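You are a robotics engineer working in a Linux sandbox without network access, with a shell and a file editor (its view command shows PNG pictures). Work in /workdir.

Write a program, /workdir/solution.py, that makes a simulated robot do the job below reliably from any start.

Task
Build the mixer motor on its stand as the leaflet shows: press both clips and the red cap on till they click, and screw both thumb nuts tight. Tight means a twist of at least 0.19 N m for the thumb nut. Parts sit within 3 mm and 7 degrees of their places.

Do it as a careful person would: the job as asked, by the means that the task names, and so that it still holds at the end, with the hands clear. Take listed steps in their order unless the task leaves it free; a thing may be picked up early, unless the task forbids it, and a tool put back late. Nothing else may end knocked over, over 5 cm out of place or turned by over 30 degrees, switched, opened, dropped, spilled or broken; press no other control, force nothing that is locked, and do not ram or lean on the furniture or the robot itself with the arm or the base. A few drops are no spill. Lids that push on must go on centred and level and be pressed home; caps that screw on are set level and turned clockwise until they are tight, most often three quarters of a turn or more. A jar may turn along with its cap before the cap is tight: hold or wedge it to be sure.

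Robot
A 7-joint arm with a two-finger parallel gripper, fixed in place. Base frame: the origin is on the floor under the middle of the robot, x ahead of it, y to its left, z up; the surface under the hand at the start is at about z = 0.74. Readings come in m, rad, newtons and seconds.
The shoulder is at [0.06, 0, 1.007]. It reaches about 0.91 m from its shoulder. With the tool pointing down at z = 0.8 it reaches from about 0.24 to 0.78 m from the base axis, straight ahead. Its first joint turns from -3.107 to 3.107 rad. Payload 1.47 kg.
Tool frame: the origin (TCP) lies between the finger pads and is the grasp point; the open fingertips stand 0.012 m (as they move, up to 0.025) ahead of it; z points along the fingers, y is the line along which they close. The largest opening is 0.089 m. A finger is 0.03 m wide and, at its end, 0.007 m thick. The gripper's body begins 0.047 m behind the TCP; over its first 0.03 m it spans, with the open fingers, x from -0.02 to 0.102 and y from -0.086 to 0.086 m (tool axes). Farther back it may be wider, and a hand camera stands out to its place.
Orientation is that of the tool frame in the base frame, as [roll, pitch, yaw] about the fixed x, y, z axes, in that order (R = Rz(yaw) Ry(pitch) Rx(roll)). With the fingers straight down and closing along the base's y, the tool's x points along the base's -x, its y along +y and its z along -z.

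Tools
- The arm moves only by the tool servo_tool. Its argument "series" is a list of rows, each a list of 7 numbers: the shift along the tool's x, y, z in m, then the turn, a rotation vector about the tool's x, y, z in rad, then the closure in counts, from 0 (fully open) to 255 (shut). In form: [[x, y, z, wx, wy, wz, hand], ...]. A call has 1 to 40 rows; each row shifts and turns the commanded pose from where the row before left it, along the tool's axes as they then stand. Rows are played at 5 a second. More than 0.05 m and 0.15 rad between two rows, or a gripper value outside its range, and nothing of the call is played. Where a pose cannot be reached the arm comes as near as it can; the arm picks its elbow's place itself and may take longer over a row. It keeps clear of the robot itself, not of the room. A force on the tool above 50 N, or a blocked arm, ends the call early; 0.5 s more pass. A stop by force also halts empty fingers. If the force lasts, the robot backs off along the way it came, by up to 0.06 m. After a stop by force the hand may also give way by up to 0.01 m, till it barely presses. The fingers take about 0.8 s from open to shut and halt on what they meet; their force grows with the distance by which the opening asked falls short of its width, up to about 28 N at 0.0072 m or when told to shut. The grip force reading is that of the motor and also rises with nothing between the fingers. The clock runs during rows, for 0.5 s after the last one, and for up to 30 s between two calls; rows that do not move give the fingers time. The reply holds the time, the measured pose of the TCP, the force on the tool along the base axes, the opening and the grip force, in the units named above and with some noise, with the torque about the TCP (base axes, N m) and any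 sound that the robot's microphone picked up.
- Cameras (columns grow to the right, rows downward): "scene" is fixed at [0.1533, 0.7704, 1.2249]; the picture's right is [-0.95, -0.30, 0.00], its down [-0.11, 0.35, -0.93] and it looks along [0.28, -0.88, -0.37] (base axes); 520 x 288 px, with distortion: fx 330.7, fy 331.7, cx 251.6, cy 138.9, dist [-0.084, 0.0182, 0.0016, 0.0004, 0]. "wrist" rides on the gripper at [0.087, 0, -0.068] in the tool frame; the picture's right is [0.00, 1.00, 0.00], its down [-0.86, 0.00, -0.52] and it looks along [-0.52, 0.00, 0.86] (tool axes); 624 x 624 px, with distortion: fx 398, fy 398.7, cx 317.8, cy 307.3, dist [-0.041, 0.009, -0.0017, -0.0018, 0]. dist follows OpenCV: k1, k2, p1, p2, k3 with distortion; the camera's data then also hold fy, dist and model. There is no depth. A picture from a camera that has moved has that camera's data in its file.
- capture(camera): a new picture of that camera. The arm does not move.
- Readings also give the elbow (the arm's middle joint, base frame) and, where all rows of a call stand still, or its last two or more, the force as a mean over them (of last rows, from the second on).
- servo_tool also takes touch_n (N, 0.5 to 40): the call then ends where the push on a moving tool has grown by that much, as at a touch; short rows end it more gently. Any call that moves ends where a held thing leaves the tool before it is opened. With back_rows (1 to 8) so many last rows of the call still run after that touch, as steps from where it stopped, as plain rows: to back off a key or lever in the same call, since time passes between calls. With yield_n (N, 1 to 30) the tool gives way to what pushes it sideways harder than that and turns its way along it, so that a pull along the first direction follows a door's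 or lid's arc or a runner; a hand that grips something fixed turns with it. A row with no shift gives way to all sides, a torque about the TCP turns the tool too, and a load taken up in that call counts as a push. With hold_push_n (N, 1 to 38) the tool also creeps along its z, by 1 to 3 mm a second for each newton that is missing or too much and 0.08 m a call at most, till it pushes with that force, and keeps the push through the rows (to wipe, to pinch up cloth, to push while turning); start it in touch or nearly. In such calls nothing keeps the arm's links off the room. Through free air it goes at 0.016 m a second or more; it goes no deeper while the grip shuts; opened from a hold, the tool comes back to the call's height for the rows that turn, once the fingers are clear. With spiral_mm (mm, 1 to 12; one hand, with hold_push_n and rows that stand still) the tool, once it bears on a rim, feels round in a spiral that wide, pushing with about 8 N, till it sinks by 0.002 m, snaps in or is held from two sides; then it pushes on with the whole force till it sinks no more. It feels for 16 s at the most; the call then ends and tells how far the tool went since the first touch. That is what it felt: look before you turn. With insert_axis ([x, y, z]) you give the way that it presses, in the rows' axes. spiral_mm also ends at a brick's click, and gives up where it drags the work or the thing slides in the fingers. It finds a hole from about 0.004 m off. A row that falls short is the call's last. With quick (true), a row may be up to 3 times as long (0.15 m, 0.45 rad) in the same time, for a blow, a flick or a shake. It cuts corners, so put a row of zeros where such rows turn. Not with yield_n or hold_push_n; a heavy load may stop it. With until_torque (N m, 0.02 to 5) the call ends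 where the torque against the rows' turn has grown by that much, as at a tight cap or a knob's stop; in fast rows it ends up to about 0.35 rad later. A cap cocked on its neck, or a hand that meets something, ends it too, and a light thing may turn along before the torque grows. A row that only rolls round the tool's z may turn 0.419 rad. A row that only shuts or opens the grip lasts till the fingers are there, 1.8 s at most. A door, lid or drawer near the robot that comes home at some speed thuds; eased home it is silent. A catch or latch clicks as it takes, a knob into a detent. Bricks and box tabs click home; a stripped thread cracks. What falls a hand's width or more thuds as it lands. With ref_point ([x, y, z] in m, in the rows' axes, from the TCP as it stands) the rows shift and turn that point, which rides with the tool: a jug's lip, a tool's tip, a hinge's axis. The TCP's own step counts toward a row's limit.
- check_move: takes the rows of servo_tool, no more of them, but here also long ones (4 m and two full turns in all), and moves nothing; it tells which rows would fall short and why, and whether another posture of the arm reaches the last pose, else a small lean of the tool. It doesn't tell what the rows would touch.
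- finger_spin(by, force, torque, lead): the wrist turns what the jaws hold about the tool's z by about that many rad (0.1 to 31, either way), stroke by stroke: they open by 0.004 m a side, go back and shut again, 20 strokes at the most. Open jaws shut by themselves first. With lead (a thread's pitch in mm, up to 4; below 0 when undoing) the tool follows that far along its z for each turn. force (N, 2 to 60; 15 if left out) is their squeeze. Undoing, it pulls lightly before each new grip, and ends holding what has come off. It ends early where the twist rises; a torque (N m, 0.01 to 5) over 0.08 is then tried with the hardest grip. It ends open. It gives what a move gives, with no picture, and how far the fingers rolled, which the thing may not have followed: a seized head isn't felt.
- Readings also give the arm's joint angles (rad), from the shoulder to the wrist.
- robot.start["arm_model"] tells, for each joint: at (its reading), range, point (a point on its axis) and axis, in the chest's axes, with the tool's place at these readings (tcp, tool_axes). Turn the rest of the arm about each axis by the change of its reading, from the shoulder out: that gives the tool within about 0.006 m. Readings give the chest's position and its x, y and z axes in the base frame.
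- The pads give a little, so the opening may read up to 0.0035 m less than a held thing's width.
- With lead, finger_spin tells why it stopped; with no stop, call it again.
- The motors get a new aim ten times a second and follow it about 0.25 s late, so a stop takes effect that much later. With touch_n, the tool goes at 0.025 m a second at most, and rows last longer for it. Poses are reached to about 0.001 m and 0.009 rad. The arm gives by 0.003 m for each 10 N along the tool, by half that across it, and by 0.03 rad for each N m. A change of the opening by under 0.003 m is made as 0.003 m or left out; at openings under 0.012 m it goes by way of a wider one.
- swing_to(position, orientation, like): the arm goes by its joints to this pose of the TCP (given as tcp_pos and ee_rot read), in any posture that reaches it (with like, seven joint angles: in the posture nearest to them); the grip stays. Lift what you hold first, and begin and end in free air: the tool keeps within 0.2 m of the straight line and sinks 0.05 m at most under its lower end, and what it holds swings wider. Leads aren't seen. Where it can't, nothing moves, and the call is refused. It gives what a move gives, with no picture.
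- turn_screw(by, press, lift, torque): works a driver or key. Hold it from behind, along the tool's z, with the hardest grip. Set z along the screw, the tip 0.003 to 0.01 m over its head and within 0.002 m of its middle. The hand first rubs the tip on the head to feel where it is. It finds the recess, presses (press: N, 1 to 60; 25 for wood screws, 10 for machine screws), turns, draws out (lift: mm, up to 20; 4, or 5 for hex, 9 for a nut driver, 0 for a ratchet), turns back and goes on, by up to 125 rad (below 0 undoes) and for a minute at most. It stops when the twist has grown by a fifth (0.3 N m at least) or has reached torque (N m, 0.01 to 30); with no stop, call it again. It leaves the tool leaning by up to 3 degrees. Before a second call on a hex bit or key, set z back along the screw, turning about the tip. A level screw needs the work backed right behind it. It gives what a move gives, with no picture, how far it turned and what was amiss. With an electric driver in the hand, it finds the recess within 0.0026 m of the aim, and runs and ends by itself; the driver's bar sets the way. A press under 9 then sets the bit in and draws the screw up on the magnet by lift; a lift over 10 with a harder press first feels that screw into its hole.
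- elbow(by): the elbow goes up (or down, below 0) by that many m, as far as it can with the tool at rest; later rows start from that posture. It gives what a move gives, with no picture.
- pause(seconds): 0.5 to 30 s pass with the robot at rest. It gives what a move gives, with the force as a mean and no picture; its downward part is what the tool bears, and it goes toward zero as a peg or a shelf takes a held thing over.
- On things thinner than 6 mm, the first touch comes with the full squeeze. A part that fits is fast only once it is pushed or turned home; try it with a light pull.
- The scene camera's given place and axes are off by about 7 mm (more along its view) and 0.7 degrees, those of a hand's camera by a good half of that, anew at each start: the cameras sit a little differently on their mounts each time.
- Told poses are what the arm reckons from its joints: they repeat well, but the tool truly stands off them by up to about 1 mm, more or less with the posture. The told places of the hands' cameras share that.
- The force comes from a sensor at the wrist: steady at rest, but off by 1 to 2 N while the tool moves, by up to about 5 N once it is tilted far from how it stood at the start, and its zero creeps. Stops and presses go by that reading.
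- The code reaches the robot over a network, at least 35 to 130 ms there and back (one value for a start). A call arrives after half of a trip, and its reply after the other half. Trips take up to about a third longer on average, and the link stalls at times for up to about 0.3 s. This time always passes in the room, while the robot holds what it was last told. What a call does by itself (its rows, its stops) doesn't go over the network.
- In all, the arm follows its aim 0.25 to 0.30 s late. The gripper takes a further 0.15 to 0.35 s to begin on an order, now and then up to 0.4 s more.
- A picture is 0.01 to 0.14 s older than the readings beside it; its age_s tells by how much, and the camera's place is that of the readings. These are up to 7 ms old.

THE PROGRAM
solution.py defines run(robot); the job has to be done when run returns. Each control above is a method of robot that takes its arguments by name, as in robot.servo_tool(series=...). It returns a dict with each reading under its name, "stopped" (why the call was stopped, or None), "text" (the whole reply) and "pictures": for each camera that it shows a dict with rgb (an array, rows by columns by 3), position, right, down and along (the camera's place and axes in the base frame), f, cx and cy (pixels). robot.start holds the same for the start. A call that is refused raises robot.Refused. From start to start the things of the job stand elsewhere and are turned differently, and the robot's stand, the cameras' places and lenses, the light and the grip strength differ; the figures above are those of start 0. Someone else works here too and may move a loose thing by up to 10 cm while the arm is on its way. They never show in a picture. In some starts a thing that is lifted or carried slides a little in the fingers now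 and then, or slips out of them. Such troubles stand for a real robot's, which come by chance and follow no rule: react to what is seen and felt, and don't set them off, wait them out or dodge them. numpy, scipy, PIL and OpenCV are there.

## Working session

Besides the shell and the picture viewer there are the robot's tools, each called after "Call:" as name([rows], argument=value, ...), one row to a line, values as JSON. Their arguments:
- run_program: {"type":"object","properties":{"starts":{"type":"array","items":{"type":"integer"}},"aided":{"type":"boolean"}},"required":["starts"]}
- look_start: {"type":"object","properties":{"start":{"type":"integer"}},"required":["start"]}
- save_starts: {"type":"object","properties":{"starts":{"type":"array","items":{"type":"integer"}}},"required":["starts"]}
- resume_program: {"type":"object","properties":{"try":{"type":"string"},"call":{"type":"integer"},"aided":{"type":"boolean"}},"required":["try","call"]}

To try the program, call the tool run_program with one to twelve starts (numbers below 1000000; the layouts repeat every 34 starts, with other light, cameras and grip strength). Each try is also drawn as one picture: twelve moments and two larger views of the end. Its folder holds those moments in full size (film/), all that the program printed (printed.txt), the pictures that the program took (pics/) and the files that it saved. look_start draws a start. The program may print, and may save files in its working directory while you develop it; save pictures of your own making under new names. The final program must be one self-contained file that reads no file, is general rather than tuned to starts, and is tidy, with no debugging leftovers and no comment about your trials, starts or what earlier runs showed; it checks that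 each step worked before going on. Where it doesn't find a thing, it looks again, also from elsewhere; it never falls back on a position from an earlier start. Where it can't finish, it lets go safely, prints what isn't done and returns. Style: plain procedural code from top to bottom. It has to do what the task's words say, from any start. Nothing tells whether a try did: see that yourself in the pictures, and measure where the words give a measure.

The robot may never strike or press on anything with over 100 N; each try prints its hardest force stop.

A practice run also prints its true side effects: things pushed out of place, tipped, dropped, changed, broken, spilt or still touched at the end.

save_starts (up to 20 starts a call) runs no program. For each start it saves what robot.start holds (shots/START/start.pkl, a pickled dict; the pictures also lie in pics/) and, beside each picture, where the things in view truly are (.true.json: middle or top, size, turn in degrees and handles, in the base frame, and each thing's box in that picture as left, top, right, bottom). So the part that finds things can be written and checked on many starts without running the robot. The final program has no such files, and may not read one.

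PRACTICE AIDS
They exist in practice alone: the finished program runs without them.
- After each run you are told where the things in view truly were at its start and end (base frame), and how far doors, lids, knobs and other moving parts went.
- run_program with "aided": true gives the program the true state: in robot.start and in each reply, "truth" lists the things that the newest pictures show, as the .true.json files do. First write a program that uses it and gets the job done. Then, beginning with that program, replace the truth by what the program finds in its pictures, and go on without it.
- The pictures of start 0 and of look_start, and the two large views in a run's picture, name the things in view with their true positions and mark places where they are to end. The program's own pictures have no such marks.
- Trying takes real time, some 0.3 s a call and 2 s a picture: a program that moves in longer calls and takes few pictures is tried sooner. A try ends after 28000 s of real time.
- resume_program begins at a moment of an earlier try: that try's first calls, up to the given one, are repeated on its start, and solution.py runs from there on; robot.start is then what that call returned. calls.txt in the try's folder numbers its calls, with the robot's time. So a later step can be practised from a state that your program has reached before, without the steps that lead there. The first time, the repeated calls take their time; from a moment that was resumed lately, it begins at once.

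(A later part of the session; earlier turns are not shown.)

Call:
run_program(starts=[12,13,14,15,16,17,18,19,20,21,22,23], aided=true)

```text
start 12: the program ran to its end; ended at 924 s after 487 calls; force stops 0; side effects: none; picture: runs/022_start12/film.png
truly, at the start (base frame, m): motor bearing middle [0.279, 0.41, 0.753], turned 170.0 degrees; motor bearing middle [0.376, 0.354, 0.753], turned 152.0 degrees; mixer armature middle [0.387, 0.188, 0.81], turned -151.0 degrees; air baffle middle [0.545, 0.113, 0.755], turned 50.0 degrees; wound stator middle [0.679, 0.1, 0.767], turned 42.0 degrees; insulating collar middle [0.626, -0.014, 0.749], turned -18.0 degrees; brush plate middle [0.753, 0.027, 0.746], turned 51.0 degrees; motor brush middle [0.395, 0.317, 0.757], turned -153.0 degrees; copper choke middle [0.217, 0.532, 0.749], turned 138.0 degrees; motor brush middle [0.488, 0.207, 0.744], turned -133.0 degrees; copper choke middle [0.361, 0.586, 0.749], turned -28.0 degrees; bearing bridge middle [0.81, 0.126, 0.757], turned 43.0 degrees; brush clip middle [0.481, 0.352, 0.746], turned 88.0 degrees; thumb nut middle [0.251, 0.354, 0.763], turned 172.0 degrees; brush clip middle [0.215, 0.468, 0.755], turned 63.0 degrees; thumb nut middle [0.598, 0.198, 0.754], turned 46.0 degrees
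truly, at the end (base frame, m): air baffle middle [0.516, 0.269, 0.777], turned 135.0 degrees; wound stator middle [0.516, 0.269, 0.81], turned -45.0 degrees; insulating collar middle [0.516, 0.269, 0.837], turned -46.0 degrees; brush plate middle [0.516, 0.269, 0.852], turned 135.0 degrees; motor brush middle [0.502, 0.255, 0.859], turned -46.0 degrees; copper choke middle [0.531, 0.253, 0.86], turned 143.0 degrees; bearing bridge middle [0.516, 0.269, 0.867], turned -45.0 degrees; brush clip middle [0.531, 0.284, 0.863], turned 135.0 degrees; thumb nut middle [0.543, 0.242, 0.892], turned 144.0 degrees; brush clip middle [0.502, 0.254, 0.863], turned 135.0 degrees; thumb nut middle [0.489, 0.296, 0.892], turned 11.0 degrees; bearing cap middle [0.516, 0.269, 0.885], turned -28.0 degrees; motor leaflet middle [0.664, 0.388, 0.873], turned -45.0 degrees; motor parts board middle [0.318, 0.417, 0.753], turned -45.0 degrees
                                                                                                                                                                                                                                                                                                                                                                                                                                                                                                                                                                                                                                                                                                                                                                                                                                                                                                                                                                                                                                                                                                                                                                                                                                                                                                                                                                                                                                                                                                                     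                                                                                                                                                                                                                                                                                                                                                                                                                                                                                                                                                                                                                                                                                                                                                                                                                                                                                                                                                                                                                                                                             .

start 13: the program ran to its end; ended at 835 s after 445 calls; force stops 0; side effects: none; picture: runs/022_start13/film.png
truly, at the start (base frame, m): motor bearing middle [0.484, 0.518, 0.744], turned 49.0 degrees; motor bearing middle [0.216, 0.4, 0.753], turned -121.0 degrees; mixer armature middle [0.369, 0.192, 0.81], turned 118.0 degrees; air baffle middle [0.653, 0.096, 0.755], turned -142.0 degrees; wound stator middle [0.488, 0.113, 0.767], turned 136.0 degrees; insulating collar middle [0.672, -0.062, 0.749], turned -56.0 degrees; brush plate middle [0.731, 0.017, 0.746], turned 137.0 degrees; motor brush middle [0.571, 0.297, 0.748], turned -118.0 degrees; copper choke middle [0.227, 0.473, 0.749], turned -71.0 degrees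; motor brush middle [0.452, 0.201, 0.748], turned 97.0 degrees; copper choke middle [0.305, 0.472, 0.758], turned 67.0 degrees; bearing bridge middle [0.842, 0.092, 0.757], turned -120.0 degrees; brush clip middle [0.342, 0.281, 0.755], turned 87.0 degrees; thumb nut middle [0.287, 0.563, 0.754], turned 66.0 degrees; brush clip middle [0.501, 0.317, 0.746], turned -13.0 degrees; thumb nut middle [0.151, 0.388, 0.754], turned 16.0 degrees
truly, at the end (base frame, m): air baffle middle [0.551, 0.233, 0.777], turned -45.0 degrees; wound stator middle [0.552, 0.234, 0.81], turned 135.0 degrees; insulating collar middle [0.552, 0.234, 0.837], turned -45.0 degrees; brush plate middle [0.552, 0.234, 0.852], turned 135.0 degrees; bearing bridge middle [0.552, 0.234, 0.867], turned -45.0 degrees; brush clip middle [0.566, 0.249, 0.863], turned 135.0 degrees; thumb nut middle [0.525, 0.26, 0.892], turned 29.0 degrees; brush clip middle [0.537, 0.219, 0.863], turned -46.0 degrees; thumb nut middle [0.578, 0.206, 0.892], turned -16.0 degrees; bearing cap middle [0.552, 0.234, 0.885], turned 4.0 degrees; motor leaflet middle [0.699, 0.353, 0.873], turned -45.0 degrees; motor parts board middle [0.354, 0.382, 0.753], turned -45.0 degrees
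                                                                                                                                                                                                                                                                                                                                                                                                                                                                                                                                                                                                                                                                                                                                                                                                                                                                                                                                                                                                                                                                                                                                                                                                                                                                                                                                                                                                                                                                                                                                                                                                                                                                                                                                                                                                                                                                                                                                                                                                                                                                                                                                                                                                                                                                                                                                                                                                                                                                                                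                                                                                                  .

start 14: the program ran to its end; ended at 1140 s after 524 calls; force stops 0; side effects: none; picture: runs/022_start14/film.png
truly, at the start (base frame, m): motor bearing middle [0.155, 0.394, 0.744], turned -82.0 degrees; motor bearing middle [0.361, 0.181, 0.744], turned -96.0 degrees; mixer armature middle [0.238, 0.363, 0.819], turned -122.0 degrees; air baffle middle [0.496, 0.118, 0.755], turned 66.0 degrees; wound stator middle [0.575, 0.246, 0.767], turned 50.0 degrees; insulating collar middle [0.412, 0.261, 0.749], turned 135.0 degrees; brush plate middle [0.683, 0.134, 0.746], turned -38.0 degrees; motor brush middle [0.456, 0.185, 0.748], turned -27.0 degrees; copper choke middle [0.277, 0.318, 0.745], turned -150.0 degrees; motor brush middle [0.336, 0.313, 0.748], turned 33.0 degrees; bearing bridge middle [0.601, 0.002, 0.757], turned -32.0 degrees; brush clip middle [0.363, 0.673, 0.746], turned 169.0 degrees; thumb nut middle [0.186, 0.548, 0.763], turned 24.0 degrees; brush clip middle [0.271, 0.266, 0.746], turned -93.0 degrees; thumb nut middle [0.386, 0.594, 0.754], turned 148.0 degrees; bearing cap middle [0.427, 0.427, 0.75], turned 173.0 degrees
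truly, at the end (base frame, m): air baffle middle [0.445, 0.34, 0.777], turned 135.0 degrees; wound stator middle [0.446, 0.34, 0.81], turned 135.0 degrees; insulating collar middle [0.446, 0.339, 0.837], turned 135.0 degrees; brush plate middle [0.446, 0.34, 0.852], turned -45.0 degrees; motor brush middle [0.46, 0.354, 0.859], turned -46.0 degrees; copper choke middle [0.461, 0.324, 0.86], turned -26.0 degrees; bearing bridge middle [0.446, 0.34, 0.867], turned -45.0 degrees; brush clip middle [0.461, 0.355, 0.863], turned 135.0 degrees; thumb nut middle [0.472, 0.313, 0.892], turned 0.0 degrees; brush clip middle [0.431, 0.325, 0.863], turned -45.0 degrees; thumb nut middle [0.419, 0.366, 0.892], turned 110.0 degrees; bearing cap middle [0.446, 0.34, 0.885], turned 165.0 degrees; motor leaflet middle [0.593, 0.459, 0.873], turned -45.0 degrees; motor parts board middle [0.247, 0.488, 0.753], turned -45.0 degrees
                                                                                                                                                                                                                                                                                                                                                                                                                                                                                                                                                                                                                                                                                                                                                                                                                                                                                                                                                                                                                                                                                                                                                                                                                                                                                                                                                                                                                                                                                                                            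                                                                                                                                                                                                                                                                                                                                                                                                                                                                                                                                                                                                                                                                                                                                                                                                                                                                                                                                                                                                                                                                      .

start 15: the program ran to its end; ended at 843 s after 441 calls; force stops 0; side effects: none; picture: runs/022_start15/film.png
truly, at the start (base frame, m): motor bearing middle [0.222, 0.235, 0.744], turned 117.0 degrees; motor bearing middle [0.379, 0.158, 0.744], turned -173.0 degrees; mixer armature middle [0.585, 0.276, 0.793], turned -150.0 degrees; air baffle middle [0.621, -0.031, 0.755], turned 47.0 degrees; wound stator middle [0.44, 0.102, 0.767], turned -112.0 degrees; insulating collar middle [0.659, -0.135, 0.749], turned 176.0 degrees; brush plate middle [0.791, -0.022, 0.746], turned 3.0 degrees; motor brush middle [0.44, 0.446, 0.748], turned 134.0 degrees; copper choke middle [0.4, 0.197, 0.749], turned 75.0 degrees; motor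 brush middle [0.441, 0.26, 0.748], turned 79.0 degrees; bearing bridge middle [0.556, 0.048, 0.757], turned 105.0 degrees; brush clip middle [0.462, 0.227, 0.752], turned 28.0 degrees; thumb nut middle [0.106, 0.353, 0.754], turned -21.0 degrees; thumb nut middle [0.262, 0.409, 0.763], turned 15.0 degrees; bearing cap middle [0.19, 0.35, 0.756], turned 12.0 degrees
truly, at the end (base frame, m): mixer armature middle [0.516, 0.198, 0.817], turned -135.0 degrees; air baffle middle [0.516, 0.198, 0.777], turned 135.0 degrees; wound stator middle [0.517, 0.198, 0.81], turned -45.0 degrees; insulating collar middle [0.516, 0.198, 0.837], turned 136.0 degrees; brush plate middle [0.516, 0.198, 0.852], turned -44.0 degrees; motor brush middle [0.531, 0.212, 0.859], turned -44.0 degrees; motor brush middle [0.502, 0.183, 0.859], turned 136.0 degrees; bearing bridge middle [0.516, 0.198, 0.867], turned 135.0 degrees; brush clip middle [0.502, 0.183, 0.863], turned 136.0 degrees; thumb nut middle [0.543, 0.171, 0.892], turned -47.0 degrees; brush clip middle [0.531, 0.213, 0.863], turned 135.0 degrees; thumb nut middle [0.489, 0.225, 0.892], turned -20.0 degrees; bearing cap middle [0.516, 0.198, 0.885], turned 12.0 degrees; motor leaflet middle [0.671, 0.324, 0.873], turned -45.0 degrees; motor parts board middle [0.318, 0.346, 0.753], turned -45.0 degrees
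                                                                                                                                                                                                                                                                                                                                                                                                                                                                                                                                                                                                                                                                                                                                                                                                                                                                                                                                                                                                                                                                                                                                                                                                                                                                                                                                                                                                                                                                                                                                                                                                                                                                                                                                                                                                                                                                                                                                                                                                                                                                                                                                                                                                                                                                                                                                                                                                                                                                                                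                                                                                                  .

start 16: the program ran to its end; ended at 899 s after 481 calls; force stops 0; side effects: none; picture: runs/022_start16/film.png
truly, at the start (base frame, m): motor bearing middle [0.419, -0.129, 0.75], turned 8.0 degrees; motor bearing middle [0.372, -0.051, 0.744], turned 146.0 degrees; mixer armature middle [0.299, -0.086, 0.81], turned -84.0 degrees; air baffle middle [0.31, -0.204, 0.755], turned 103.0 degrees; wound stator middle [0.452, -0.234, 0.767], turned -47.0 degrees; insulating collar middle [0.466, -0.428, 0.749], turned 120.0 degrees; brush plate middle [0.588, -0.436, 0.746], turned -178.0 degrees; motor brush middle [0.447, 0.005, 0.744], turned 171.0 degrees; copper choke middle [0.449, 0.148, 0.758], turned -168.0 degrees; motor brush middle [0.359, 0.33, 0.748], turned 169.0 degrees; copper choke middle [0.469, 0.243, 0.758], turned 101.0 degrees; bearing bridge middle [0.618, -0.367, 0.757], turned -178.0 degrees; brush clip middle [0.577, 0.163, 0.746], turned -10.0 degrees; thumb nut middle [0.359, 0.136, 0.763], turned -132.0 degrees; brush clip middle [0.508, -0.008, 0.746], turned -84.0 degrees; thumb nut middle [0.487, 0.349, 0.754], turned 166.0 degrees
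truly, at the end (base frame, m): mixer armature middle [0.455, -0.075, 0.817], turned -130.0 degrees; air baffle middle [0.455, -0.075, 0.777], turned 89.0 degrees; wound stator middle [0.455, -0.075, 0.81], turned -90.0 degrees; insulating collar middle [0.455, -0.075, 0.837], turned 90.0 degrees; brush plate middle [0.455, -0.075, 0.852], turned -90.0 degrees; motor brush middle [0.435, -0.075, 0.859], turned -91.0 degrees; motor brush middle [0.476, -0.075, 0.859], turned -89.0 degrees; bearing bridge middle [0.455, -0.075, 0.867], turned -90.0 degrees; brush clip middle [0.476, -0.075, 0.863], turned -90.0 degrees; thumb nut middle [0.455, -0.037, 0.892], turned -167.0 degrees; brush clip middle [0.434, -0.075, 0.863], turned 90.0 degrees; thumb nut middle [0.455, -0.113, 0.892], turned 135.0 degrees; bearing cap middle [0.455, -0.075, 0.885], turned -135.0 degrees; motor leaflet middle [0.644, -0.095, 0.873], turned -90.0 degrees; motor parts board middle [0.42, 0.17, 0.753], turned -90.0 degrees
                                                                                                                                                                                                                                                                                                                                                                                                                                                                                                                                                                                                                                                                                                                                                                                                                                                                                                                                                                                                                                                                                                                                                                                                                                                                                                                                                                                                                                     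                                                                                                                                                                                                                                                                                                                                                                                                                                                                                                                                                                                                                                                                                                                                                                                                                                                                                                                                                                                                                                                                                                                                                             .

start 17: the program ran to its end; ended at 1027 s after 570 calls; force stops 0; side effects: none; picture: runs/022_start17/film.png
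truly, at the start (base frame, m): motor bearing middle [0.387, 0.595, 0.753], turned -37.0 degrees; motor bearing middle [0.424, 0.289, 0.75], turned -3.0 degrees; mixer armature middle [0.553, 0.355, 0.81], turned 159.0 degrees; air baffle middle [0.623, 0.156, 0.755], turned 122.0 degrees; wound stator middle [0.485, 0.204, 0.767], turned -80.0 degrees; insulating collar middle [0.793, 0.04, 0.749], turned 124.0 degrees; brush plate middle [0.886, 0.1, 0.746], turned -70.0 degrees; motor brush middle [0.383, 0.458, 0.757], turned -74.0 degrees; copper choke middle [0.286, 0.544, 0.749], turned -72.0 degrees; motor brush middle [0.251, 0.559, 0.748], turned 69.0 degrees; copper choke middle [0.414, 0.448, 0.758], turned -161.0 degrees; bearing bridge middle [0.713, 0.277, 0.757], turned 114.0 degrees; brush clip middle [0.37, 0.308, 0.746], turned -142.0 degrees; thumb nut middle [0.48, 0.625, 0.754], turned 175.0 degrees; brush clip middle [0.523, 0.277, 0.746], turned 140.0 degrees; thumb nut middle [0.488, 0.317, 0.754], turned -117.0 degrees
truly, at the end (base frame, m): mixer armature middle [0.622, 0.304, 0.817], turned 129.0 degrees; air baffle middle [0.623, 0.304, 0.777], turned 135.0 degrees; wound stator middle [0.622, 0.305, 0.81], turned -45.0 degrees; insulating collar middle [0.622, 0.304, 0.837], turned 135.0 degrees; brush plate middle [0.622, 0.304, 0.852], turned -45.0 degrees; motor brush middle [0.608, 0.29, 0.859], turned -45.0 degrees; copper choke middle [0.638, 0.289, 0.86], turned -69.0 degrees; motor brush middle [0.636, 0.318, 0.859], turned -44.0 degrees; bearing bridge middle [0.622, 0.304, 0.867], turned 135.0 degrees; brush clip middle [0.637, 0.319, 0.863], turned -45.0 degrees; thumb nut middle [0.649, 0.277, 0.892], turned 147.0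 degrees; brush clip middle [0.608, 0.289, 0.863], turned 134.0 degrees; thumb nut middle [0.595, 0.331, 0.892], turned -151.0 degrees; bearing cap middle [0.622, 0.304, 0.885], turned 133.0 degrees; motor leaflet middle [0.77, 0.423, 0.873], turned -45.0 degrees; motor parts board middle [0.424, 0.453, 0.753], turned -45.0 degrees
                                                                                                                                                                                                                                                                                                                                                                                                                                                                                                                                                                                                                                                                                                                                                                                                                                                                                                                                                                                                                                                                                                                                                                                                                                                                                                                                                                                                                                                                                                                                                                                                                                                                                                                                                                                                                                                                                                                                                                                                                                                                                                                                                  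                                                                                                                                                                                                                                                                                                                                                                                                                                                .

start 18: the program ran to its end; ended at 1072 s after 469 calls; force stops 0; side effects: none; picture: runs/022_start18/film.png
truly, at the start (base frame, m): motor bearing middle [0.439, -0.305, 0.744], turned -86.0 degrees; motor bearing middle [0.389, 0.132, 0.744], turned 15.0 degrees; mixer armature middle [0.393, 0.027, 0.81], turned 44.0 degrees; air baffle middle [0.547, -0.444, 0.755], turned 42.0 degrees; wound stator middle [0.573, -0.293, 0.767], turned 94.0 degrees; insulating collar middle [0.418, -0.41, 0.749], turned -106.0 degrees; brush plate middle [0.471, -0.191, 0.746], turned 109.0 degrees; motor brush middle [0.407, -0.084, 0.748], turned -109.0 degrees; copper choke middle [0.685, 0.231, 0.749], turned -58.0 degrees; bearing bridge middle [0.668, -0.417, 0.757], turned -77.0 degrees; brush clip middle [0.589, -0.017, 0.752], turned 170.0 degrees; thumb nut middle [0.458, -0.006, 0.754], turned 94.0 degrees; brush clip middle [0.579, 0.176, 0.755], turned -20.0 degrees; thumb nut middle [0.456, -0.081, 0.754], turned -30.0 degrees; bearing cap middle [0.53, 0.004, 0.75], turned 7.0 degrees; motor leaflet middle [0.744, -0.095, 0.873], turned -90.0 degrees
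truly, at the end (base frame, m): air baffle middle [0.555, -0.075, 0.777], turned 90.0 degrees; wound stator middle [0.555, -0.074, 0.81], turned 90.0 degrees; insulating collar middle [0.555, -0.074, 0.837], turned -90.0 degrees; brush plate middle [0.555, -0.074, 0.852], turned 90.0 degrees; copper choke middle [0.555, -0.096, 0.86], turned 11.0 degrees; motor brush middle [0.576, -0.075, 0.859], turned 90.0 degrees; bearing bridge middle [0.555, -0.074, 0.867], turned -90.0 degrees; brush clip middle [0.534, -0.074, 0.863], turned -90.0 degrees; thumb nut middle [0.555, -0.113, 0.892], turned -70.0 degrees; brush clip middle [0.576, -0.074, 0.863], turned 90.0 degrees; thumb nut middle [0.555, -0.037, 0.892], turned -57.0 degrees; bearing cap middle [0.555, -0.074, 0.885], turned 10.0 degrees; motor leaflet middle [0.744, -0.095, 0.873], turned -90.0 degrees; motor parts board middle [0.52, 0.17, 0.753], turned -90.0 degrees
                                                                                                                                                                                                                                                                                                                                                                                                                                                                                                                                                                                                                                                                                                                                                                                                                                                                                                                                                                                                                                                                                                                                                                                                                                                                                                                                                                                                                                                                                                                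                                                                                                                                                                                                                                                                                                                                                                                                                                                                                                                                                                                                                                                                                                                                                                                                                                                                                                                                                                                                                                                                                  .

start 19: the program ran to its end; ended at 424 s after 295 calls; force stops 0; side effects: none; picture: runs/022_start19/film.png
truly, at the start (base frame, m): motor bearing middle [0.49, 0.506, 0.744], turned -170.0 degrees; motor bearing middle [0.148, 0.307, 0.744], turned 176.0 degrees; mixer armature middle [0.359, 0.176, 0.81], turned 153.0 degrees; air baffle middle [0.588, -0.015, 0.755], turned 154.0 degrees; wound stator middle [0.48, 0.132, 0.767], turned -164.0 degrees; insulating collar middle [0.618, 0.101, 0.749], turned 137.0 degrees; brush plate middle [0.792, -0.024, 0.746], turned -20.0 degrees; motor brush middle [0.55, 0.223, 0.754], turned -179.0 degrees; copper choke middle [0.42, 0.242, 0.745], turned -112.0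 degrees; bearing bridge middle [0.647, -0.113, 0.757], turned -148.0 degrees; brush clip middle [0.269, 0.175, 0.746], turned 174.0 degrees; thumb nut middle [0.264, 0.545, 0.754], turned 146.0 degrees; brush clip middle [0.383, 0.085, 0.746], turned -32.0 degrees; thumb nut middle [0.32, 0.31, 0.763], turned 65.0 degrees; bearing cap middle [0.229, 0.395, 0.756], turned -126.0 degrees; motor parts board middle [0.318, 0.346, 0.753], turned -45.0 degrees
truly, at the end (base frame, m): motor bearing middle [0.148, 0.307, 0.744], turned 176.0 degrees; mixer armature middle [0.517, 0.198, 0.817], turned -177.0 degrees; air baffle middle [0.516, 0.198, 0.777], turned 135.0 degrees; wound stator middle [0.517, 0.198, 0.81], turned -45.0 degrees; insulating collar middle [0.516, 0.198, 0.837], turned 135.0 degrees; brush plate middle [0.517, 0.198, 0.852], turned -45.0 degrees; motor brush middle [0.503, 0.184, 0.859], turned -45.0 degrees; copper choke middle [0.532, 0.183, 0.86], turned -175.0 degrees; copper choke middle [0.502, 0.213, 0.86], turned -151.0 degrees; bearing bridge middle [0.647, -0.113, 0.757], turned -148.0 degrees; brush clip middle [0.269, 0.175, 0.746], turned 174.0 degrees; thumb nut middle [0.264, 0.545, 0.754], turned 146.0 degrees; brush clip middle [0.383, 0.085, 0.746], turned -32.0 degrees; thumb nut middle [0.32, 0.31, 0.763], turned 65.0 degrees; bearing cap middle [0.229, 0.395, 0.756], turned -126.0 degrees; motor leaflet middle [0.664, 0.317, 0.873], turned -45.0 degrees
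                                                                                                                                                                                                                                                                                                                                                                                                                                                                                                                                                                                                                                                                                                                                                                                                                                                                                                                                                                                                                                                                                                                                                                                                                                                                                                                                                                                                                                                                                                                                                                                                                                                                                                                                                                                                                                                                                                                                                                                                                                                                                                                                                                                                                                                                                                                                                                                                                                                                                                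                                                                                                  .

start 20: the program ran to its end; ended at 909 s after 473 calls; force stops 0; side effects: none; picture: runs/022_start20/film.png
truly, at the start (base frame, m): motor bearing middle [0.346, 0.144, 0.744], turned 141.0 degrees; motor bearing middle [0.438, 0.08, 0.744], turned 34.0 degrees; mixer armature middle [0.469, 0.513, 0.81], turned -137.0 degrees; air baffle middle [0.56, -0.012, 0.755], turned 131.0 degrees; wound stator middle [0.585, 0.11, 0.767], turned 106.0 degrees; insulating collar middle [0.674, -0.104, 0.749], turned 29.0 degrees; brush plate middle [0.736, -0.006, 0.746], turned -50.0 degrees; motor brush middle [0.225, 0.26, 0.748], turned -129.0 degrees; copper choke middle [0.456, 0.126, 0.749], turned 25.0 degrees; motor brush middle [0.339, 0.429, 0.757], turned -53.0 degrees; copper choke middle [0.374, 0.078, 0.749], turned 104.0 degrees; bearing bridge middle [0.818, 0.051, 0.757], turned -130.0 degrees; brush clip middle [0.164, 0.426, 0.746], turned -5.0 degrees; thumb nut middle [0.528, 0.261, 0.754], turned -101.0 degrees; brush clip middle [0.348, 0.557, 0.746], turned -53.0 degrees; thumb nut middle [0.418, 0.149, 0.754], turned -88.0 degrees
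truly, at the end (base frame, m): mixer armature middle [0.516, 0.198, 0.817], turned -137.0 degrees; air baffle middle [0.517, 0.198, 0.777], turned 135.0 degrees; wound stator middle [0.517, 0.198, 0.81], turned 135.0 degrees; insulating collar middle [0.517, 0.198, 0.837], turned -45.0 degrees; brush plate middle [0.517, 0.198, 0.852], turned -45.0 degrees; motor brush middle [0.531, 0.212, 0.859], turned -45.0 degrees; copper choke middle [0.532, 0.182, 0.86], turned 105.0 degrees; bearing bridge middle [0.517, 0.198, 0.867], turned -45.0 degrees; brush clip middle [0.531, 0.213, 0.863], turned -45.0 degrees; thumb nut middle [0.543, 0.171, 0.892], turned -130.0 degrees; brush clip middle [0.502, 0.183, 0.863], turned -45.0 degrees; thumb nut middle [0.489, 0.225, 0.892], turned -123.0 degrees; bearing cap middle [0.517, 0.198, 0.885], turned 42.0 degrees; motor leaflet middle [0.664, 0.317, 0.873], turned -45.0 degrees; motor parts board middle [0.318, 0.346, 0.753], turned -45.0 degrees
                                                                                                                                                                                                                                                                                                                                                                                                                                                                                                                                                                                                                                                                                                                                                                                                                                                                                                                                                                                                                                                                                                                                                                                                                                                                                                                                                                                                                                               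                                                                                                                                                                                                                                                                                                                                                                                                                                                                                                                                                                                                                                                                                                                                                                                                                                                                                                                                                                                                                                                                                                                                                   .

start 21: the program ran to its end; ended at 1856 s after 1847 calls; force stops 0; side effects: none; picture: runs/022_start21/film.png
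truly, at the start (base frame, m): motor bearing middle [0.179, 0.351, 0.744], turned -21.0 degrees; motor bearing middle [0.334, 0.339, 0.753], turned 160.0 degrees; mixer armature middle [0.436, 0.397, 0.819], turned -177.0 degrees; air baffle middle [0.495, 0.101, 0.755], turned 51.0 degrees; wound stator middle [0.625, 0.156, 0.767], turned -6.0 degrees; insulating collar middle [0.646, -0.076, 0.749], turned 58.0 degrees; brush plate middle [0.739, -0.027, 0.746], turned -42.0 degrees; motor brush middle [0.285, 0.559, 0.748], turned 83.0 degrees; motor brush middle [0.47, 0.189, 0.748], turned 35.0 degrees; bearing bridge middle [0.685, 0.063, 0.757], turned -153.0 degrees; brush clip middle [0.398, 0.2, 0.746], turned 113.0 degrees; thumb nut middle [0.211, 0.454, 0.754], turned 130.0 degrees; brush clip middle [0.394, 0.153, 0.746], turned 50.0 degrees; thumb nut middle [0.482, 0.309, 0.758], turned 171.0 degrees; bearing cap middle [0.464, 0.553, 0.747], turned -34.0 degrees
truly, at the end (base frame, m): mixer armature middle [0.552, 0.234, 0.817], turned -177.0 degrees; air baffle middle [0.552, 0.233, 0.777], turned 135.0 degrees; wound stator middle [0.552, 0.234, 0.81], turned -45.0 degrees; insulating collar middle [0.552, 0.233, 0.837], turned 135.0 degrees; brush plate middle [0.552, 0.233, 0.852], turned -45.0 degrees; motor brush middle [0.567, 0.248, 0.859], turned 136.0 degrees; motor brush middle [0.538, 0.219, 0.859], turned 135.0 degrees; bearing bridge middle [0.552, 0.234, 0.867], turned 135.0 degrees; brush clip middle [0.567, 0.248, 0.863], turned -45.0 degrees; thumb nut middle [0.211, 0.454, 0.754], turned 130.0 degrees; brush clip middle [0.537, 0.218, 0.863], turned 135.0 degrees; thumb nut middle [0.564, -0.004, 0.753], turned -91.0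 degrees; bearing cap middle [0.552, 0.234, 0.885], turned -34.0 degrees; motor leaflet middle [0.699, 0.353, 0.873], turned -45.0 degrees; motor parts board middle [0.354, 0.382, 0.753], turned -45.0 degrees
                                                                                                                                                                                                                                                                                                                                                                                                                                                                                                                                                                                                                                                                                                                                                                                                                                                                                                                                                                                                                                                                                                                                                                                                                                                                                                                                                                                                                                                                                                                                                                                                                                                                                                                                                                                                                                                                                                                                                                                                                                                                                                                                                                                                                                                                               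                                                                                                                                                                                                                                                                                                                   .

start 22: the program ran to its end; ended at 1126 s after 526 calls; force stops 0; side effects: none; picture: runs/022_start22/film.png
truly, at the start (base frame, m): motor bearing middle [0.222, -0.432, 0.75], turned -167.0 degrees; motor bearing middle [0.33, -0.148, 0.744], turned 171.0 degrees; mixer armature middle [0.356, -0.297, 0.819], turned 130.0 degrees; air baffle middle [0.17, -0.527, 0.755], turned -116.0 degrees; wound stator middle [0.173, -0.338, 0.767], turned 91.0 degrees; brush plate middle [0.107, -0.732, 0.746], turned -163.0 degrees; motor brush middle [0.225, -0.215, 0.748], turned -113.0 degrees; copper choke middle [0.386, -0.161, 0.758], turned 12.0 degrees; motor brush middle [0.315, -0.431, 0.754], turned 113.0 degrees; copper choke middle [0.568, -0.427, 0.749], turned 31.0 degrees; bearing bridge middle [0.208, -0.803, 0.757], turned -61.0 degrees; brush clip middle [0.445, -0.045, 0.746], turned 126.0 degrees; thumb nut middle [0.263, -0.25, 0.763], turned -115.0 degrees; brush clip middle [0.628, -0.379, 0.746], turned 112.0 degrees; thumb nut middle [0.492, -0.067, 0.754], turned 110.0 degrees; bearing cap middle [0.642, -0.324, 0.747], turned 54.0 degrees
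truly, at the end (base frame, m): mixer armature middle [0.269, -0.446, 0.817], turned 131.0 degrees; air baffle middle [0.269, -0.445, 0.777], turned 45.0 degrees; wound stator middle [0.269, -0.446, 0.81], turned 45.0 degrees; insulating collar middle [0.269, -0.446, 0.837], turned -135.0 degrees; brush plate middle [0.269, -0.446, 0.852], turned -135.0 degrees; motor brush middle [0.284, -0.46, 0.859], turned 45.0 degrees; copper choke middle [0.254, -0.461, 0.86], turned 6.0 degrees; bearing bridge middle [0.269, -0.445, 0.867], turned -135.0 degrees; brush clip middle [0.284, -0.461, 0.863], turned -135.0 degrees; thumb nut middle [0.295, -0.419, 0.892], turned -153.0 degrees; brush clip middle [0.254, -0.431, 0.863], turned 46.0 degrees; thumb nut middle [0.242, -0.472, 0.892], turned -110.0 degrees; bearing cap middle [0.269, -0.445, 0.885], turned 57.0 degrees; motor leaflet middle [0.388, -0.593, 0.873], turned -135.0 degrees; motor parts board middle [0.417, -0.248, 0.753], turned -135.0 degrees
                                                                                                                                                                                                                                                                                                                                                                                                                                                                                                                                                                                                                                                                                                                                                                                                                                                                                                                                                                                                                                                                                                                                                                                                                                                                                                                                                                                                                                  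                                                                                                                                                                                                                                                                                                                                                                                                                                                                                                                                                                                                                                                                                                                                                                                                                                                                                                                                                                                                                                                                                                                                                                .

start 23: the program ran to its end; ended at 705 s after 457 calls; force stops 0; side effects: none; picture: runs/022_start23/film.png
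truly, at the start (base frame, m): motor bearing middle [0.356, 0.31, 0.753], turned 25.0 degrees; motor bearing middle [0.221, 0.382, 0.753], turned -143.0 degrees; mixer armature middle [0.386, 0.543, 0.81], turned -24.0 degrees; air baffle middle [0.562, 0.011, 0.755], turned 104.0 degrees; wound stator middle [0.845, 0.125, 0.767], turned -85.0 degrees; insulating collar middle [0.653, -0.068, 0.749], turned 14.0 degrees; brush plate middle [0.627, 0.129, 0.746], turned 161.0 degrees; motor brush middle [0.151, 0.342, 0.744], turned -130.0 degrees; copper choke middle [0.565, 0.232, 0.749], turned 179.0 degrees; motor brush middle [0.465, 0.337, 0.748], turned -124.0 degrees; copper choke middle [0.358, 0.162, 0.749], turned 42.0 degrees; bearing bridge middle [0.462, 0.093, 0.757], turned -149.0 degrees; brush clip middle [0.238, 0.234, 0.746], turned 116.0 degrees; thumb nut middle [0.314, 0.624, 0.754], turned 111.0 degrees; brush clip middle [0.381, 0.136, 0.746], turned 22.0 degrees; thumb nut middle [0.294, 0.572, 0.754], turned 115.0 degrees
truly, at the end (base frame, m): 
                                                                                                                                                                                                                                                                                                                                                                                                                                                                                                                                                                                                                                                                                                                                                                                                                                                                                                                                                                                                                                                                                                                                                                                                                                                                                                                                             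                                                                                                                                                                                                                                                                                                                                                                                                                                                                                                                                                                                                                                                                                                                                                                                                                                                                                                                                                                                                                                                                                                                                                                                                                                                     .
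```

```bash
cd /workdir && W=900 python sm.py 022
```

```text
022_start12 [] clip@21>rest(c21 L35>55) |5 plate@148 resync@158:[-0.57 -0.75 -1.85 insp@169:0.49/0.71 T[0.0, 0.4, 0.6] |8 brush@211>rest(c16 L60>30) ?[223] REFUSED swing_to it found no way there; nothing moved brush@230 |10 clip@274 pressT18 |11 clip@308>rest(c15 L60>30) clip@326 pressT17 |12 bridg@362 resync@372:[-0.47 -0.67 -2.89 |14 cap@404 yield@421:0.13  pressT12 |15 nut@436 yield@454:-0.22 spin17z185 spin16z182 spin6z182 |16 nut@462 yield@479:-0.5  spin19z185 spin16z182 spin3z182 END 17 924s 

022_start13 [] |1 armat@45 resync@58:[-0.63 0.09 1.79]  yield@64:17.89 yield@70:18.01 spiral@71:[ 3.74 -0.41 0.31] |4 colla@119 yield@136:1.15  resync@138:[-0.49 -0.78 -2.9  |5 plate@141 yield@158:2.79  insp@163:0.51/0.67 T[0.3, 1.3, 0.7] |7 choke@184 yield@201:1.16  resync@203:[-0.99 -0. -3.9 ]  |8 brush@206(c17 L50>50) resync@212:[0.51 1.56 1.02] 0 resync@214:[-0.04 -1.07 -1.4  ?[219] REFUSED swing_to it found no way there; nothing moved |10 clip@256 pressT14 |11 clip@289 pressT14 |14 cap@365 pressT10 |15 nut@395 yield@412:1.96  spin20z189 spin16z187 spin2z186 |16 nut@420 yield@437:-0.63 spin18z186 spin16z184 spin4z184 END 17 835s 

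022_start14 [] |1 armat@58 yield@76:0.46  resync@78:[-0.35 -0.21 -2.4  |5 plate@147 yield@164:2.68  |10 clip@256 pressT16 |11 clip@289 pressT16 resync@323:[ 0.05 -0.05 -1.76 |14 cap@366 !the red cap is no longer where it was. cap@379 cap@384 cap@389 hold[0.29, 0.45, -1.85, -0.27, 5.38, -4.14, 0.04] yield@407:3.33  pressF6 pressT11 |15 nut@445>rest nut@463 yield@481:-0.53 spin20z184 spin16z183 spin8z183 spin4z183 |16 nut@490 yield@507:-0.28 spin19z185 spin16z184 spin2z183 spin13z181 spin9z181 END 17 1140s 

022_start15 [] |1 armat@44 hold[0.32, 0.48, -1.77, -0.03, 3.45, -6.48, -0.04] yield@66:0.97  |2 baffl@71 hold[0.46, 0.61, -0.56, -0.09, -1.08, -0.31, -4.2] |7 choke@177 yield@194:4.6 T yield@202:-1.13 |9 brush@230 resync@244:[ 1.87 -0.45 1.06] resync@246:[-1.64 -0.05 -1.41 |10 clip@252 pressT14 |11 clip@287 pressT13 |14 cap@362 pressT10 |15 nut@391 yield@408:-1.22 spin17z184 spin16z181 spin5z181 |16 nut@416 yield@433:-1.17 spin18z184 spin16z182 spin4z181 END 17 843s 

022_start16 [] brush@21>rest(c18 L55>35) |1 armat@54 ?[57] REFUSED swing_to it found no way there; nothing moved |2 baffl@81 yield@99:-1.21 |4 colla@126 hold[0.34, 0.49, 0.01, -0.06, -1.59, -0.6, 6.19] yield@143:1.66  |5 plate@148 hold[0.23, 0.63, 1.15, -0.03, 3.69, -0.26, 0.37] yield@165:2.48  |8 brush@212>rest brush@218>rest(c23 L25>65) brush@237 !the brush is no longer where it was. brush@249 |10 clip@291 pressT13 |11 clip@324 pressT14 |12 bridg@355 yield@374:2.81  |14 cap@401 pressT10 |15 nut@430 yield@448:-0.1  spin20z185 spin16z183 spin2z183 |16 nut@456 yield@473:0.32  spin17z185 spin16z183 spin5z183 END 17 899s 

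022_start17 ['brush'] |1 armat@58 resync@72:[0.18 0.47 2.78] 0 resync@74:[-0.43 -0.98 -1.42 |3 stato@103 resync@116:[0.2 0.93 3.11] 0. resync@118:[-0.74 -1.31 -3.51 yield@120:-1.98 |5 plate@146 !the brush plate has slipped. plate@180 resync@184:[1.09 0.91 2.43] 0 resync@186:[-1.17 -1.09 -2.56 |9 resync@313:[1.1 0.09 1.74] 0. brush@318 |10 clip@339 pressT16 |11 clip@376 pressT14 |14 cap@456 pressT10 resync@489:[-0.45 -0.32 -1.64 |15 nut@490 yield@511:-0.25 spin21z184 spin16z181 spin3z181 |16 nut@519>rest nut@536 yield@554:-0.48 spin19z184 spin16z181 spin2z182 spin0z182 END 17 1026s 

022_start18 [] |3 stato@86 resync@96:[-0.27 -0.7 -1.61] |5 plate@128 yield@146:1.81  insp@151:0.53/0.67 T[-0.7, -0.5, 0.0] |7 choke@172 yield@189:0.57  |10 clip@236 pressT16 |11 clip@272 pressT16 |14 cap@347 yield@365:-0.13 pressT12 resync@374:[-1.1 -0.5 -1.5] 0 |15 nut@377 yield@395:-0.77 spin19z183 spin16z181 spin5z179 |16 nut@403>rest(c15 L55>35) nut@421>rest nut@440 yield@459:-0.89 spin18z184 spin16z182 spin11z181 spin9z180 spin2z179 END 17 1072s 

022_start19 [] |0 beari@21(c16 L50>50) ?[34] REFUSED swing_to it found no way there; nothing moved |2 baffl@73 hold[0.43, 0.54, 1.6, 0.0, -0.72, -0.33, -5.19] yield@90:74.9  yield@96:76.35 spiral@97:[-1.33 -0.52 -3.55 |3 stato@102 yield@120:91.31 |4 colla@130 yield@148:56.77 yield@154:57.91 spiral@155:[-0.72 -0.35 0.81] |6 choke@181>rest choke@199(c16 L60>30) ?[212] REFUSED swing_to it found no way there; nothing moved |8 brush@245 yield@262:-0.47 |9 !no way was found to take the brush. END 9 424s 

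022_start20 [] |5 plate@137 resync@147:[-0.46 -0.14 -2.04 |10 clip@244 resync@250:[-0.28 0.44 1.65]  !the clip is no longer where it was. clip@259 pressT17 |11 clip@292 pressT15 |14 cap@368 cap@374 yield@391:1.11  pressT9 resync@400:[ 1.27 0. -1.7 ] 0 |15 nut@403>rest nut@421 yield@440:-0.89 spin19z183 spin16z181 spin3z181 |16 nut@448 yield@465:-0.67 spin19z185 spin16z182 spin4z182 resync@472:[-0.87 0.6 -1.38]  END 17 909s 

022_start21 [] nut@25>rest(c14 L31>33) |3 stato@112 yield@130:-1.1  |5 plate@156 yield@173:2.42  resync@175:[-0.42 -0.71 -4.9  insp@178:0.56/0.66 T[-0.2, -0.2, 0.1] |10 clip@263>rest(c14 L55>35) clip@282 pressT14 |11 clip@317>rest(c14 L55>35) clip@338 pressT14 |14 cap@415 yield@434:-1.29 pressF15 pressF20 pressF19 pressF21 cap@521 pressF15 pressF20 cap@623 pressF18 pressF20 cap@725 pressF18 pressF19 pressF20 cap@827 pressF18 pressF20 pressF21 cap@929 pressF1 ... ssF19 pressF20 cap@1439 resync@1449:[-0.45 0.01 -1.65] resync@1451:[0.82 1.11 1.05] 0 pressF21 pressF19 pressF20 resync@1518:[-0.87 -1.29 -1.4  resync@1523:[1.39 1.4 0.88] 0. pressF20 cap@1541 pressF18 resync@1576:[-1.15 -1.15 -0.89 resync@1579:[0.4 1.68 1.28] 0. pressF19 pressF20 cap@1643 resync@1645:[-1.02 -1.41 0.15] resync@1647:[1.25 1.21 1.03] 0 pressF20 resync@1678:[ 0.4 -1.63 -0.28] pressF19 cap@1745 pressF20 pressF19 pressF20 END 14 1856s 

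022_start22 ?[20] REFUSED swing_to it found no way there; nothing moved [] |0 beari@22(c12 L0>0) |1 armat@45 yield@65:4.22  yield@71:3.85  spiral@72:[2.47 1.71 2.85] [ |2 baffl@77 hold[0.41, 0.56, -0.51, -0.08, -0.38, -0.51, -4.53] |5 plate@140 yield@157:2.73  |8 brush@208 yield@226:-0.8  resync@228:[ 0.14 -1.41 -1.1  |10 clip@252 pressT14 |11 clip@287 pressT15 |12 bridg@320(c16 L50>50) |14 cap@368 pressT10 |15 nut@399 yield@416:-0.11 spin19z184 spin16z181 spin4z180 |16 nut@424>rest(c15 L50>40) ?[436] REFUSED swing_to it found no way there; nothing moved nut@443>rest nut@462 !the thumb nut has slipped. nut@480>rest(c12 L35>55) ?[491] REFUSED swing_to it found no way there; nothing moved nut@498 yield@517:-0.3  spin20z184 spin16z182 spin6z182 spin8z183 END 17 1126s 

022_start23 [] |3 stato@89(c13 L30>30) yield@107:80.01 hold[0.27, 0.54, -0.93, -0.16, 0.6, -7.07, 1.42] yield@113:-2.31 |5 plate@139 insp@160:0.56/0.68 T[-0.4, 0.4, 0.6] |6 choke@160 yield@178:6.07  insp@190:0.49/0.58 T[0.6, 1.1, 1.3] |7 choke@190 yield@207:-0.07 |9 brush@234>rest(c21 L55>33) brush@238>rest(c20 L60>31) brush@242>rest(c21 L55>32) ?[245] REFUSED swing_to it found no way there; nothing moved !the brush was not gripped as planned. brush@266>rest(c25 L25>65) brush@285 |10 clip@308 blocked@316:[-0.32 0.06 12.43] !something is in the way of the fingers at the  forget@325:bridge clip@325 pressT15 |11 clip@358 ~thud !the clip has slipped. clip@376>rest clip@394(c14 L60>30) pressT14 insp@429:0.68/0.68 T[-0.4, -42.8, 0.8] |12 !no way was found to take the bridge. END 12 705s 
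```

```bash
cd /workdir && grep -h ' spin ' runs/022_start1[478]/printed.txt runs/022_start22/printed.txt | cut -c1-250 | sed 's/  */ /g' | awk '{ $5="";$6=""; print}' | grep -v None; grep -h -A1 'finger_spin' runs/022_start14/log.txt | grep finger_spin | sed 's/q=.*\] {/ {/; s/{.by.*lead.: 1.0}//' | cut -c1-260 | tail -9
```

```text
[485 820s] spin 3.58   182.92] the twist at the wrist rose to the torque asked for
[510 996s] spin 2.44   0.27 183.42] it turns too hard, or the strokes slip, at about 0.25 N m
[520 1137s] spin 8.94   -0.57 181.12] the twist at the wrist rose to the torque asked for
[514 798s] spin 3.02   180.94] the twist at the wrist rose to the torque asked for
[557 994s] spin 2.27   0.73 181.54] it turns too hard, or the strokes slip, at about 0.25 N m
[566 1024s] spin 0.37   -0.19 181.84] the twist at the wrist rose to the torque asked for
[398 691s] spin 4.97   179.19] the twist at the wrist rose to the torque asked for
[464 1068s] spin 2.3   -1.08 179.49] the twist at the wrist rose to the torque asked for
[419 714s] spin 3.6   179.66] the twist at the wrist rose to the torque asked for
[521 1122s] spin 7.75   1.06 182.66] the twist at the wrist rose to the torque asked for
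[482] finger_spin   t=658.0 rt=1081 p=[0.4192, 0.3651, 0.9243] F=[0.0, 0.0, 0.6] M=[0.02, -0.01, -0.01] w=0.0396 g=0.0  {'mean force': [-0.06, 0.07, 0.45], 'fingers rolled': 19.722, 'strokes': 7}
[483] finger_spin   t=719.8 rt=1182 p=[0.4192, 0.3659, 0.9234] F=[-0.2, -0.1, 0.5] M=[0.02, -0.03, -0.02] w=0.0383 g=0.1  {'mean force': [-0.19, 0.09, 0.53], 'fingers rolled': 15.708, 'strokes': 6}
[484] finger_spin   t=780.3 rt=1315 p=[0.4192, 0.3657, 0.9236] F=[0.1, 0.3, 0.1] M=[-0.03, 0.01, -0.03] w=0.0389 g=0.1  {'mean force': [-0.04, 0.02, 0.41], 'fingers rolled': 8.447, 'strokes': 6}
[485] finger_spin   t=820.4 rt=1420 p=[0.4194, 0.3659, 0.9232] F=[-0.2, -0.3, 0.3] M=[0.05, -0.03, -0.02] w=0.0389 g=0.1  {'mean force': [-0.08, -0.15, 0.14], 'fingers rolled': 3.578, 'strokes': 5}
[508] finger_spin   t=908.4 rt=1511 p=[0.4725, 0.3117, 0.9254] F=[-0.2, 0.4, 0.3] M=[-0.05, -0.03, -0.02] w=0.0389 g=0.1  {'mean force': [-0.16, 0.16, 0.22], 'fingers rolled': 18.85, 'strokes': 7}
[509] finger_spin   t=969.9 rt=1597 p=[0.4727, 0.3118, 0.9247] F=[0.1, 0.0, 0.4] M=[0.01, 0.01, -0.02] w=0.0389 g=0.1  {'mean force': [0.03, -0.1, 0.29], 'fingers rolled': 15.708, 'strokes': 6}
[510] finger_spin   t=996.5 rt=1649 p=[0.4729, 0.3124, 0.9237] F=[0.1, -0.1, 0.5] M=[0.03, 0.02, -0.02] w=0.0389 g=0.1  {'mean force': [0.01, -0.16, 0.45], 'fingers rolled': 2.443, 'strokes': 3}
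[519] finger_spin   t=1064.3 rt=1774 p=[0.4727, 0.3114, 0.9212] F=[0.1, -0.1, 0.4] M=[0.02, 0.02, -0.02] w=0.0389 g=0.0  {'mean force': [0.14, -0.05, 0.2], 'fingers rolled': 12.741, 'strokes': 5}
[520] finger_spin   t=1137.3 rt=1946 p=[0.4727, 0.3114, 0.9214] F=[0.4, -0.5, 0.1] M=[0.09, 0.06, -0.02] w=0.0393 g=0.0  {'mean force': [0.22, -0.37, -0.09], 'fingers rolled': 8.936, 'strokes': 8}
```

```bash
cd /workdir && grep -A22 'checkpoint 14' runs/022_start21/printed.txt | sed 's/  */ /g' | cut -c1-140; echo; grep -A45 'checkpoint 10' runs/022_start23/printed.txt | sed 's/  */ /g' | cut -c1-140 | grep -v -E 'host|checkpoint' | head -42
```

```text
== checkpoint 14 at call 415
[415 530s] PLAN red cap 1.37 w 40 lean 0 0 lift 0.0 seat
[419 537s] refit 0.84 [0.87 1.6 ] [-287.74 164.01 5.94] 1.6 T[-0.5,0.1,0.9]
[421 539s] refit 0.8 [0.55 0. ] [-287.68 163.83 6.36] 0.0 T[-0.6,0.3,0.5]
[424 544s] grip 39.9 40 27.6 [0.1 0.6 0. ] [-0.15 0.31 0.09]
[431 552s] hold 0.61 0.0 [ 0.01 0.01 -0.19] [-0.24 0. ] T[-0.3,0.6,-0.3]
[431 552s] host 0.66 [-0.36 -0.46 0.93] 0.0
 [433] servo_tool {'heard': 'snap'}
[433 554s] set 2.81 True [0.71 0.17] [ 0.28 -0.31 142.24]
[434 555s] yield -1.29 False [0.57 0.31] [ 2.4 -0.9 -0.2]
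[449 567s] press False 13.2 [-3.2 -2. 14.9] [-0.14 0.99 -3.3 ]
[455 572s] host 0.57 [-0.42 0.19 0.5 ] -0.0
[455 572s] inspect 0.66 0.66 [ 0.38 0.06 -0.2 ] 2.36 true T?
[473 590s] press False 13.2 [-5.7 -2.7 19.5] [ 0.33 1.32 -0.4 ]
[478 593s] host 0.63 [-0.3 0.38 0.21] -0.0
[478 593s] inspect 0.75 0.76 [-0.06 -0.02 -0.51] 1.33 true T[-0.2,1.2,-0.2]
[496 610s] press False 13.2 [-6.2 -2.8 19.4] [ 0.26 0.97 -0.4 ]
[501 613s] host 0.65 [0.01 0.43 0.28] -0.0
[501 613s] inspect 0.78 0.79 [ 0. 0.12 -0.57] 1.19 true T[-0.2,1.2,-0.2]
[519 630s] press False 13.2 [-7.6 -4.3 20.7] [ 0.11 0.83 -0.5 ]
[521 632s] PLAN red cap 1.0 w 40 lean 0 0 lift 0.0 seat
[524 634s] refit 0.8 [0.56 1.3 ] [ 0.23 0.5 144.94] 1.3 T[-0.5,0.7,-0.1]
[526 636s] refit 0.6 [0.77 1.5 ] [ 0.4 0.27 145.59] 1.5 T[-0.6,0.9,-0.8]

[308 420s] PLAN clip 1.93 w 17.6 lean 0 0 lift 0.0 seat
[311 424s] refit 0.77 [0.5 0.49] [ -2.34 -139.99 6.36] 0.0 T[-0.2,1.1,-0.1]
[313 425s] refit 0.76 [0.39 0.54] [ -2.31 -139.96 6.48] 0.0 T[-0.2,1.,-0.2]
[316 429s] blocked [-0.32 0.06 12.43] [-0.2 -0.1 0.6]
Trying again: something is in the way of the fingers at the clip.
[325 440s] forget bridge
[325 440s] find bridge [0.69] [[11.0, -123.0, 16.0]]
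[325 440s] find clip [0.74] [[-13.0, -151.0, 7.0]]
[325 440s] PLAN clip 4.97 w 17.6 lean 0 0 lift 0.0 seat
[328 448s] refit 0.78 [0.55 0.45] [ -13.59 -151.6 6.36] 0.0 T[0.5,0.7,-0.1]
[330 449s] refit 0.69 [0.15 0.09] [ -13.24 -151.39 6.77] 0.0 T[0.1,0.5,-0.5]
[333 453s] grip 17.5 17.6 28.2 [-0.1 -0.4 -0.3] [-0.73 -0.06 0.04]
[339 458s] hold 0.68 0.0 [ 0.11 -0.03 0.42] [-0.06 -0.03] T[0.5,1.1,-0.2]
[341 462s] set 0.19 True [-0.21 -0.2 ] [ -0.25 -21.77 117.52]
 [352] servo_tool {'heard': 'snap'}
[352 471s] press True 10.0 [-7.3 -3.2 15.1] [-0.28 0.86 -2.1 ]
[358 476s] inspect 0.69 0.71 [ 0.02 -0.3 -1.33] 4.32 true T[-0.4,1.2,0.8]
[358 476s] PLAN clip 2.84 w 17.6 lean 10 10 lift 0.0 seat
[361 480s] refit 0.72 [1.07 0.48] [-172.5 -170.64 6.34] 0.0 T[-0.4,-0.1,-0.,]
[363 481s] refit 0.71 [0.38 0.51] [-172.21 -170.63 6.98] 0.0 T[-0.7,-0.1,-0.7]
[366 486s] grip 17.5 17.6 28.2 [-0.3 0.2 0. ] [ 0.17 -0.51 -0.22]
 [369] swing_to {'heard': 'thud'}
Trying again: the clip has slipped.
[376 502s] find clip [0.71] [[-58.0, -63.0, 7.0]]
[376 502s] PLAN clip 3.3 w 17.6 lean 10 10 lift 0.0 [ 253.96 -146.91 6.5 ]
[380 509s] refit 0.67 [0.33 0.51] [-58.52 -63.63 6.39] 90.0 T[58.1,42.8,116.9]
[382 511s] refit 0.7 [0.24 0.28] [-58.34 -63.58 6.37] 90.0 T[58.,,42.8,116.9]
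[385 515s] grip 17.5 17.6 27.8 [-0.4 -0.3 -0.2] [-0.01 -0.01 -0.73]
[390 522s] hold 0.49 0.0 [-0.17 0.02 0.18] [ 0.02 -0.01] T[-259.2,130.6,104.2]
[392 525s] set -0.32 True [ 0.07 -0.02] [ 254.03 -146.95 6.46]
[394 527s] PLAN clip 14.28 w 17.6 lean 60 30 lift 0.0 seat
[399 536s] refit 0.76 [0.39 0.33] [ 257.74 -152.27 6.39] 90.0 T[-258.1,131.4,116.9]
[401 538s] refit 0.71 [1.42 1.53] [ 258.57 -152.24 7.78] 90.55 T[-259.,,131.4,115.5]
[404 543s] grip 17.5 17.6 27.7 [ 0.2 -0.2 -0.8] [-0.13 -0.16 0.4 ]
[411 553s] hold 0.65 0.0 [-0.08 -0.03 -0.11] [-0.29 -0.01] T[-0.9,-41.9,-21.7]
[413 557s] set 0.9 True [0.14 0.51] [ 0.09 21.75 118.32]
 [423] servo_tool {'heard': 'snap'}
[423 566s] press True 9.2 [-2.8 0.2 14.4] [-0.01 0.79 -1.1 ]
[429 570s] inspect 0.68 0.68 [ 0.43 -0.59 0.67] 1.26 true T[-0.4,-42.8,,0.8]
```

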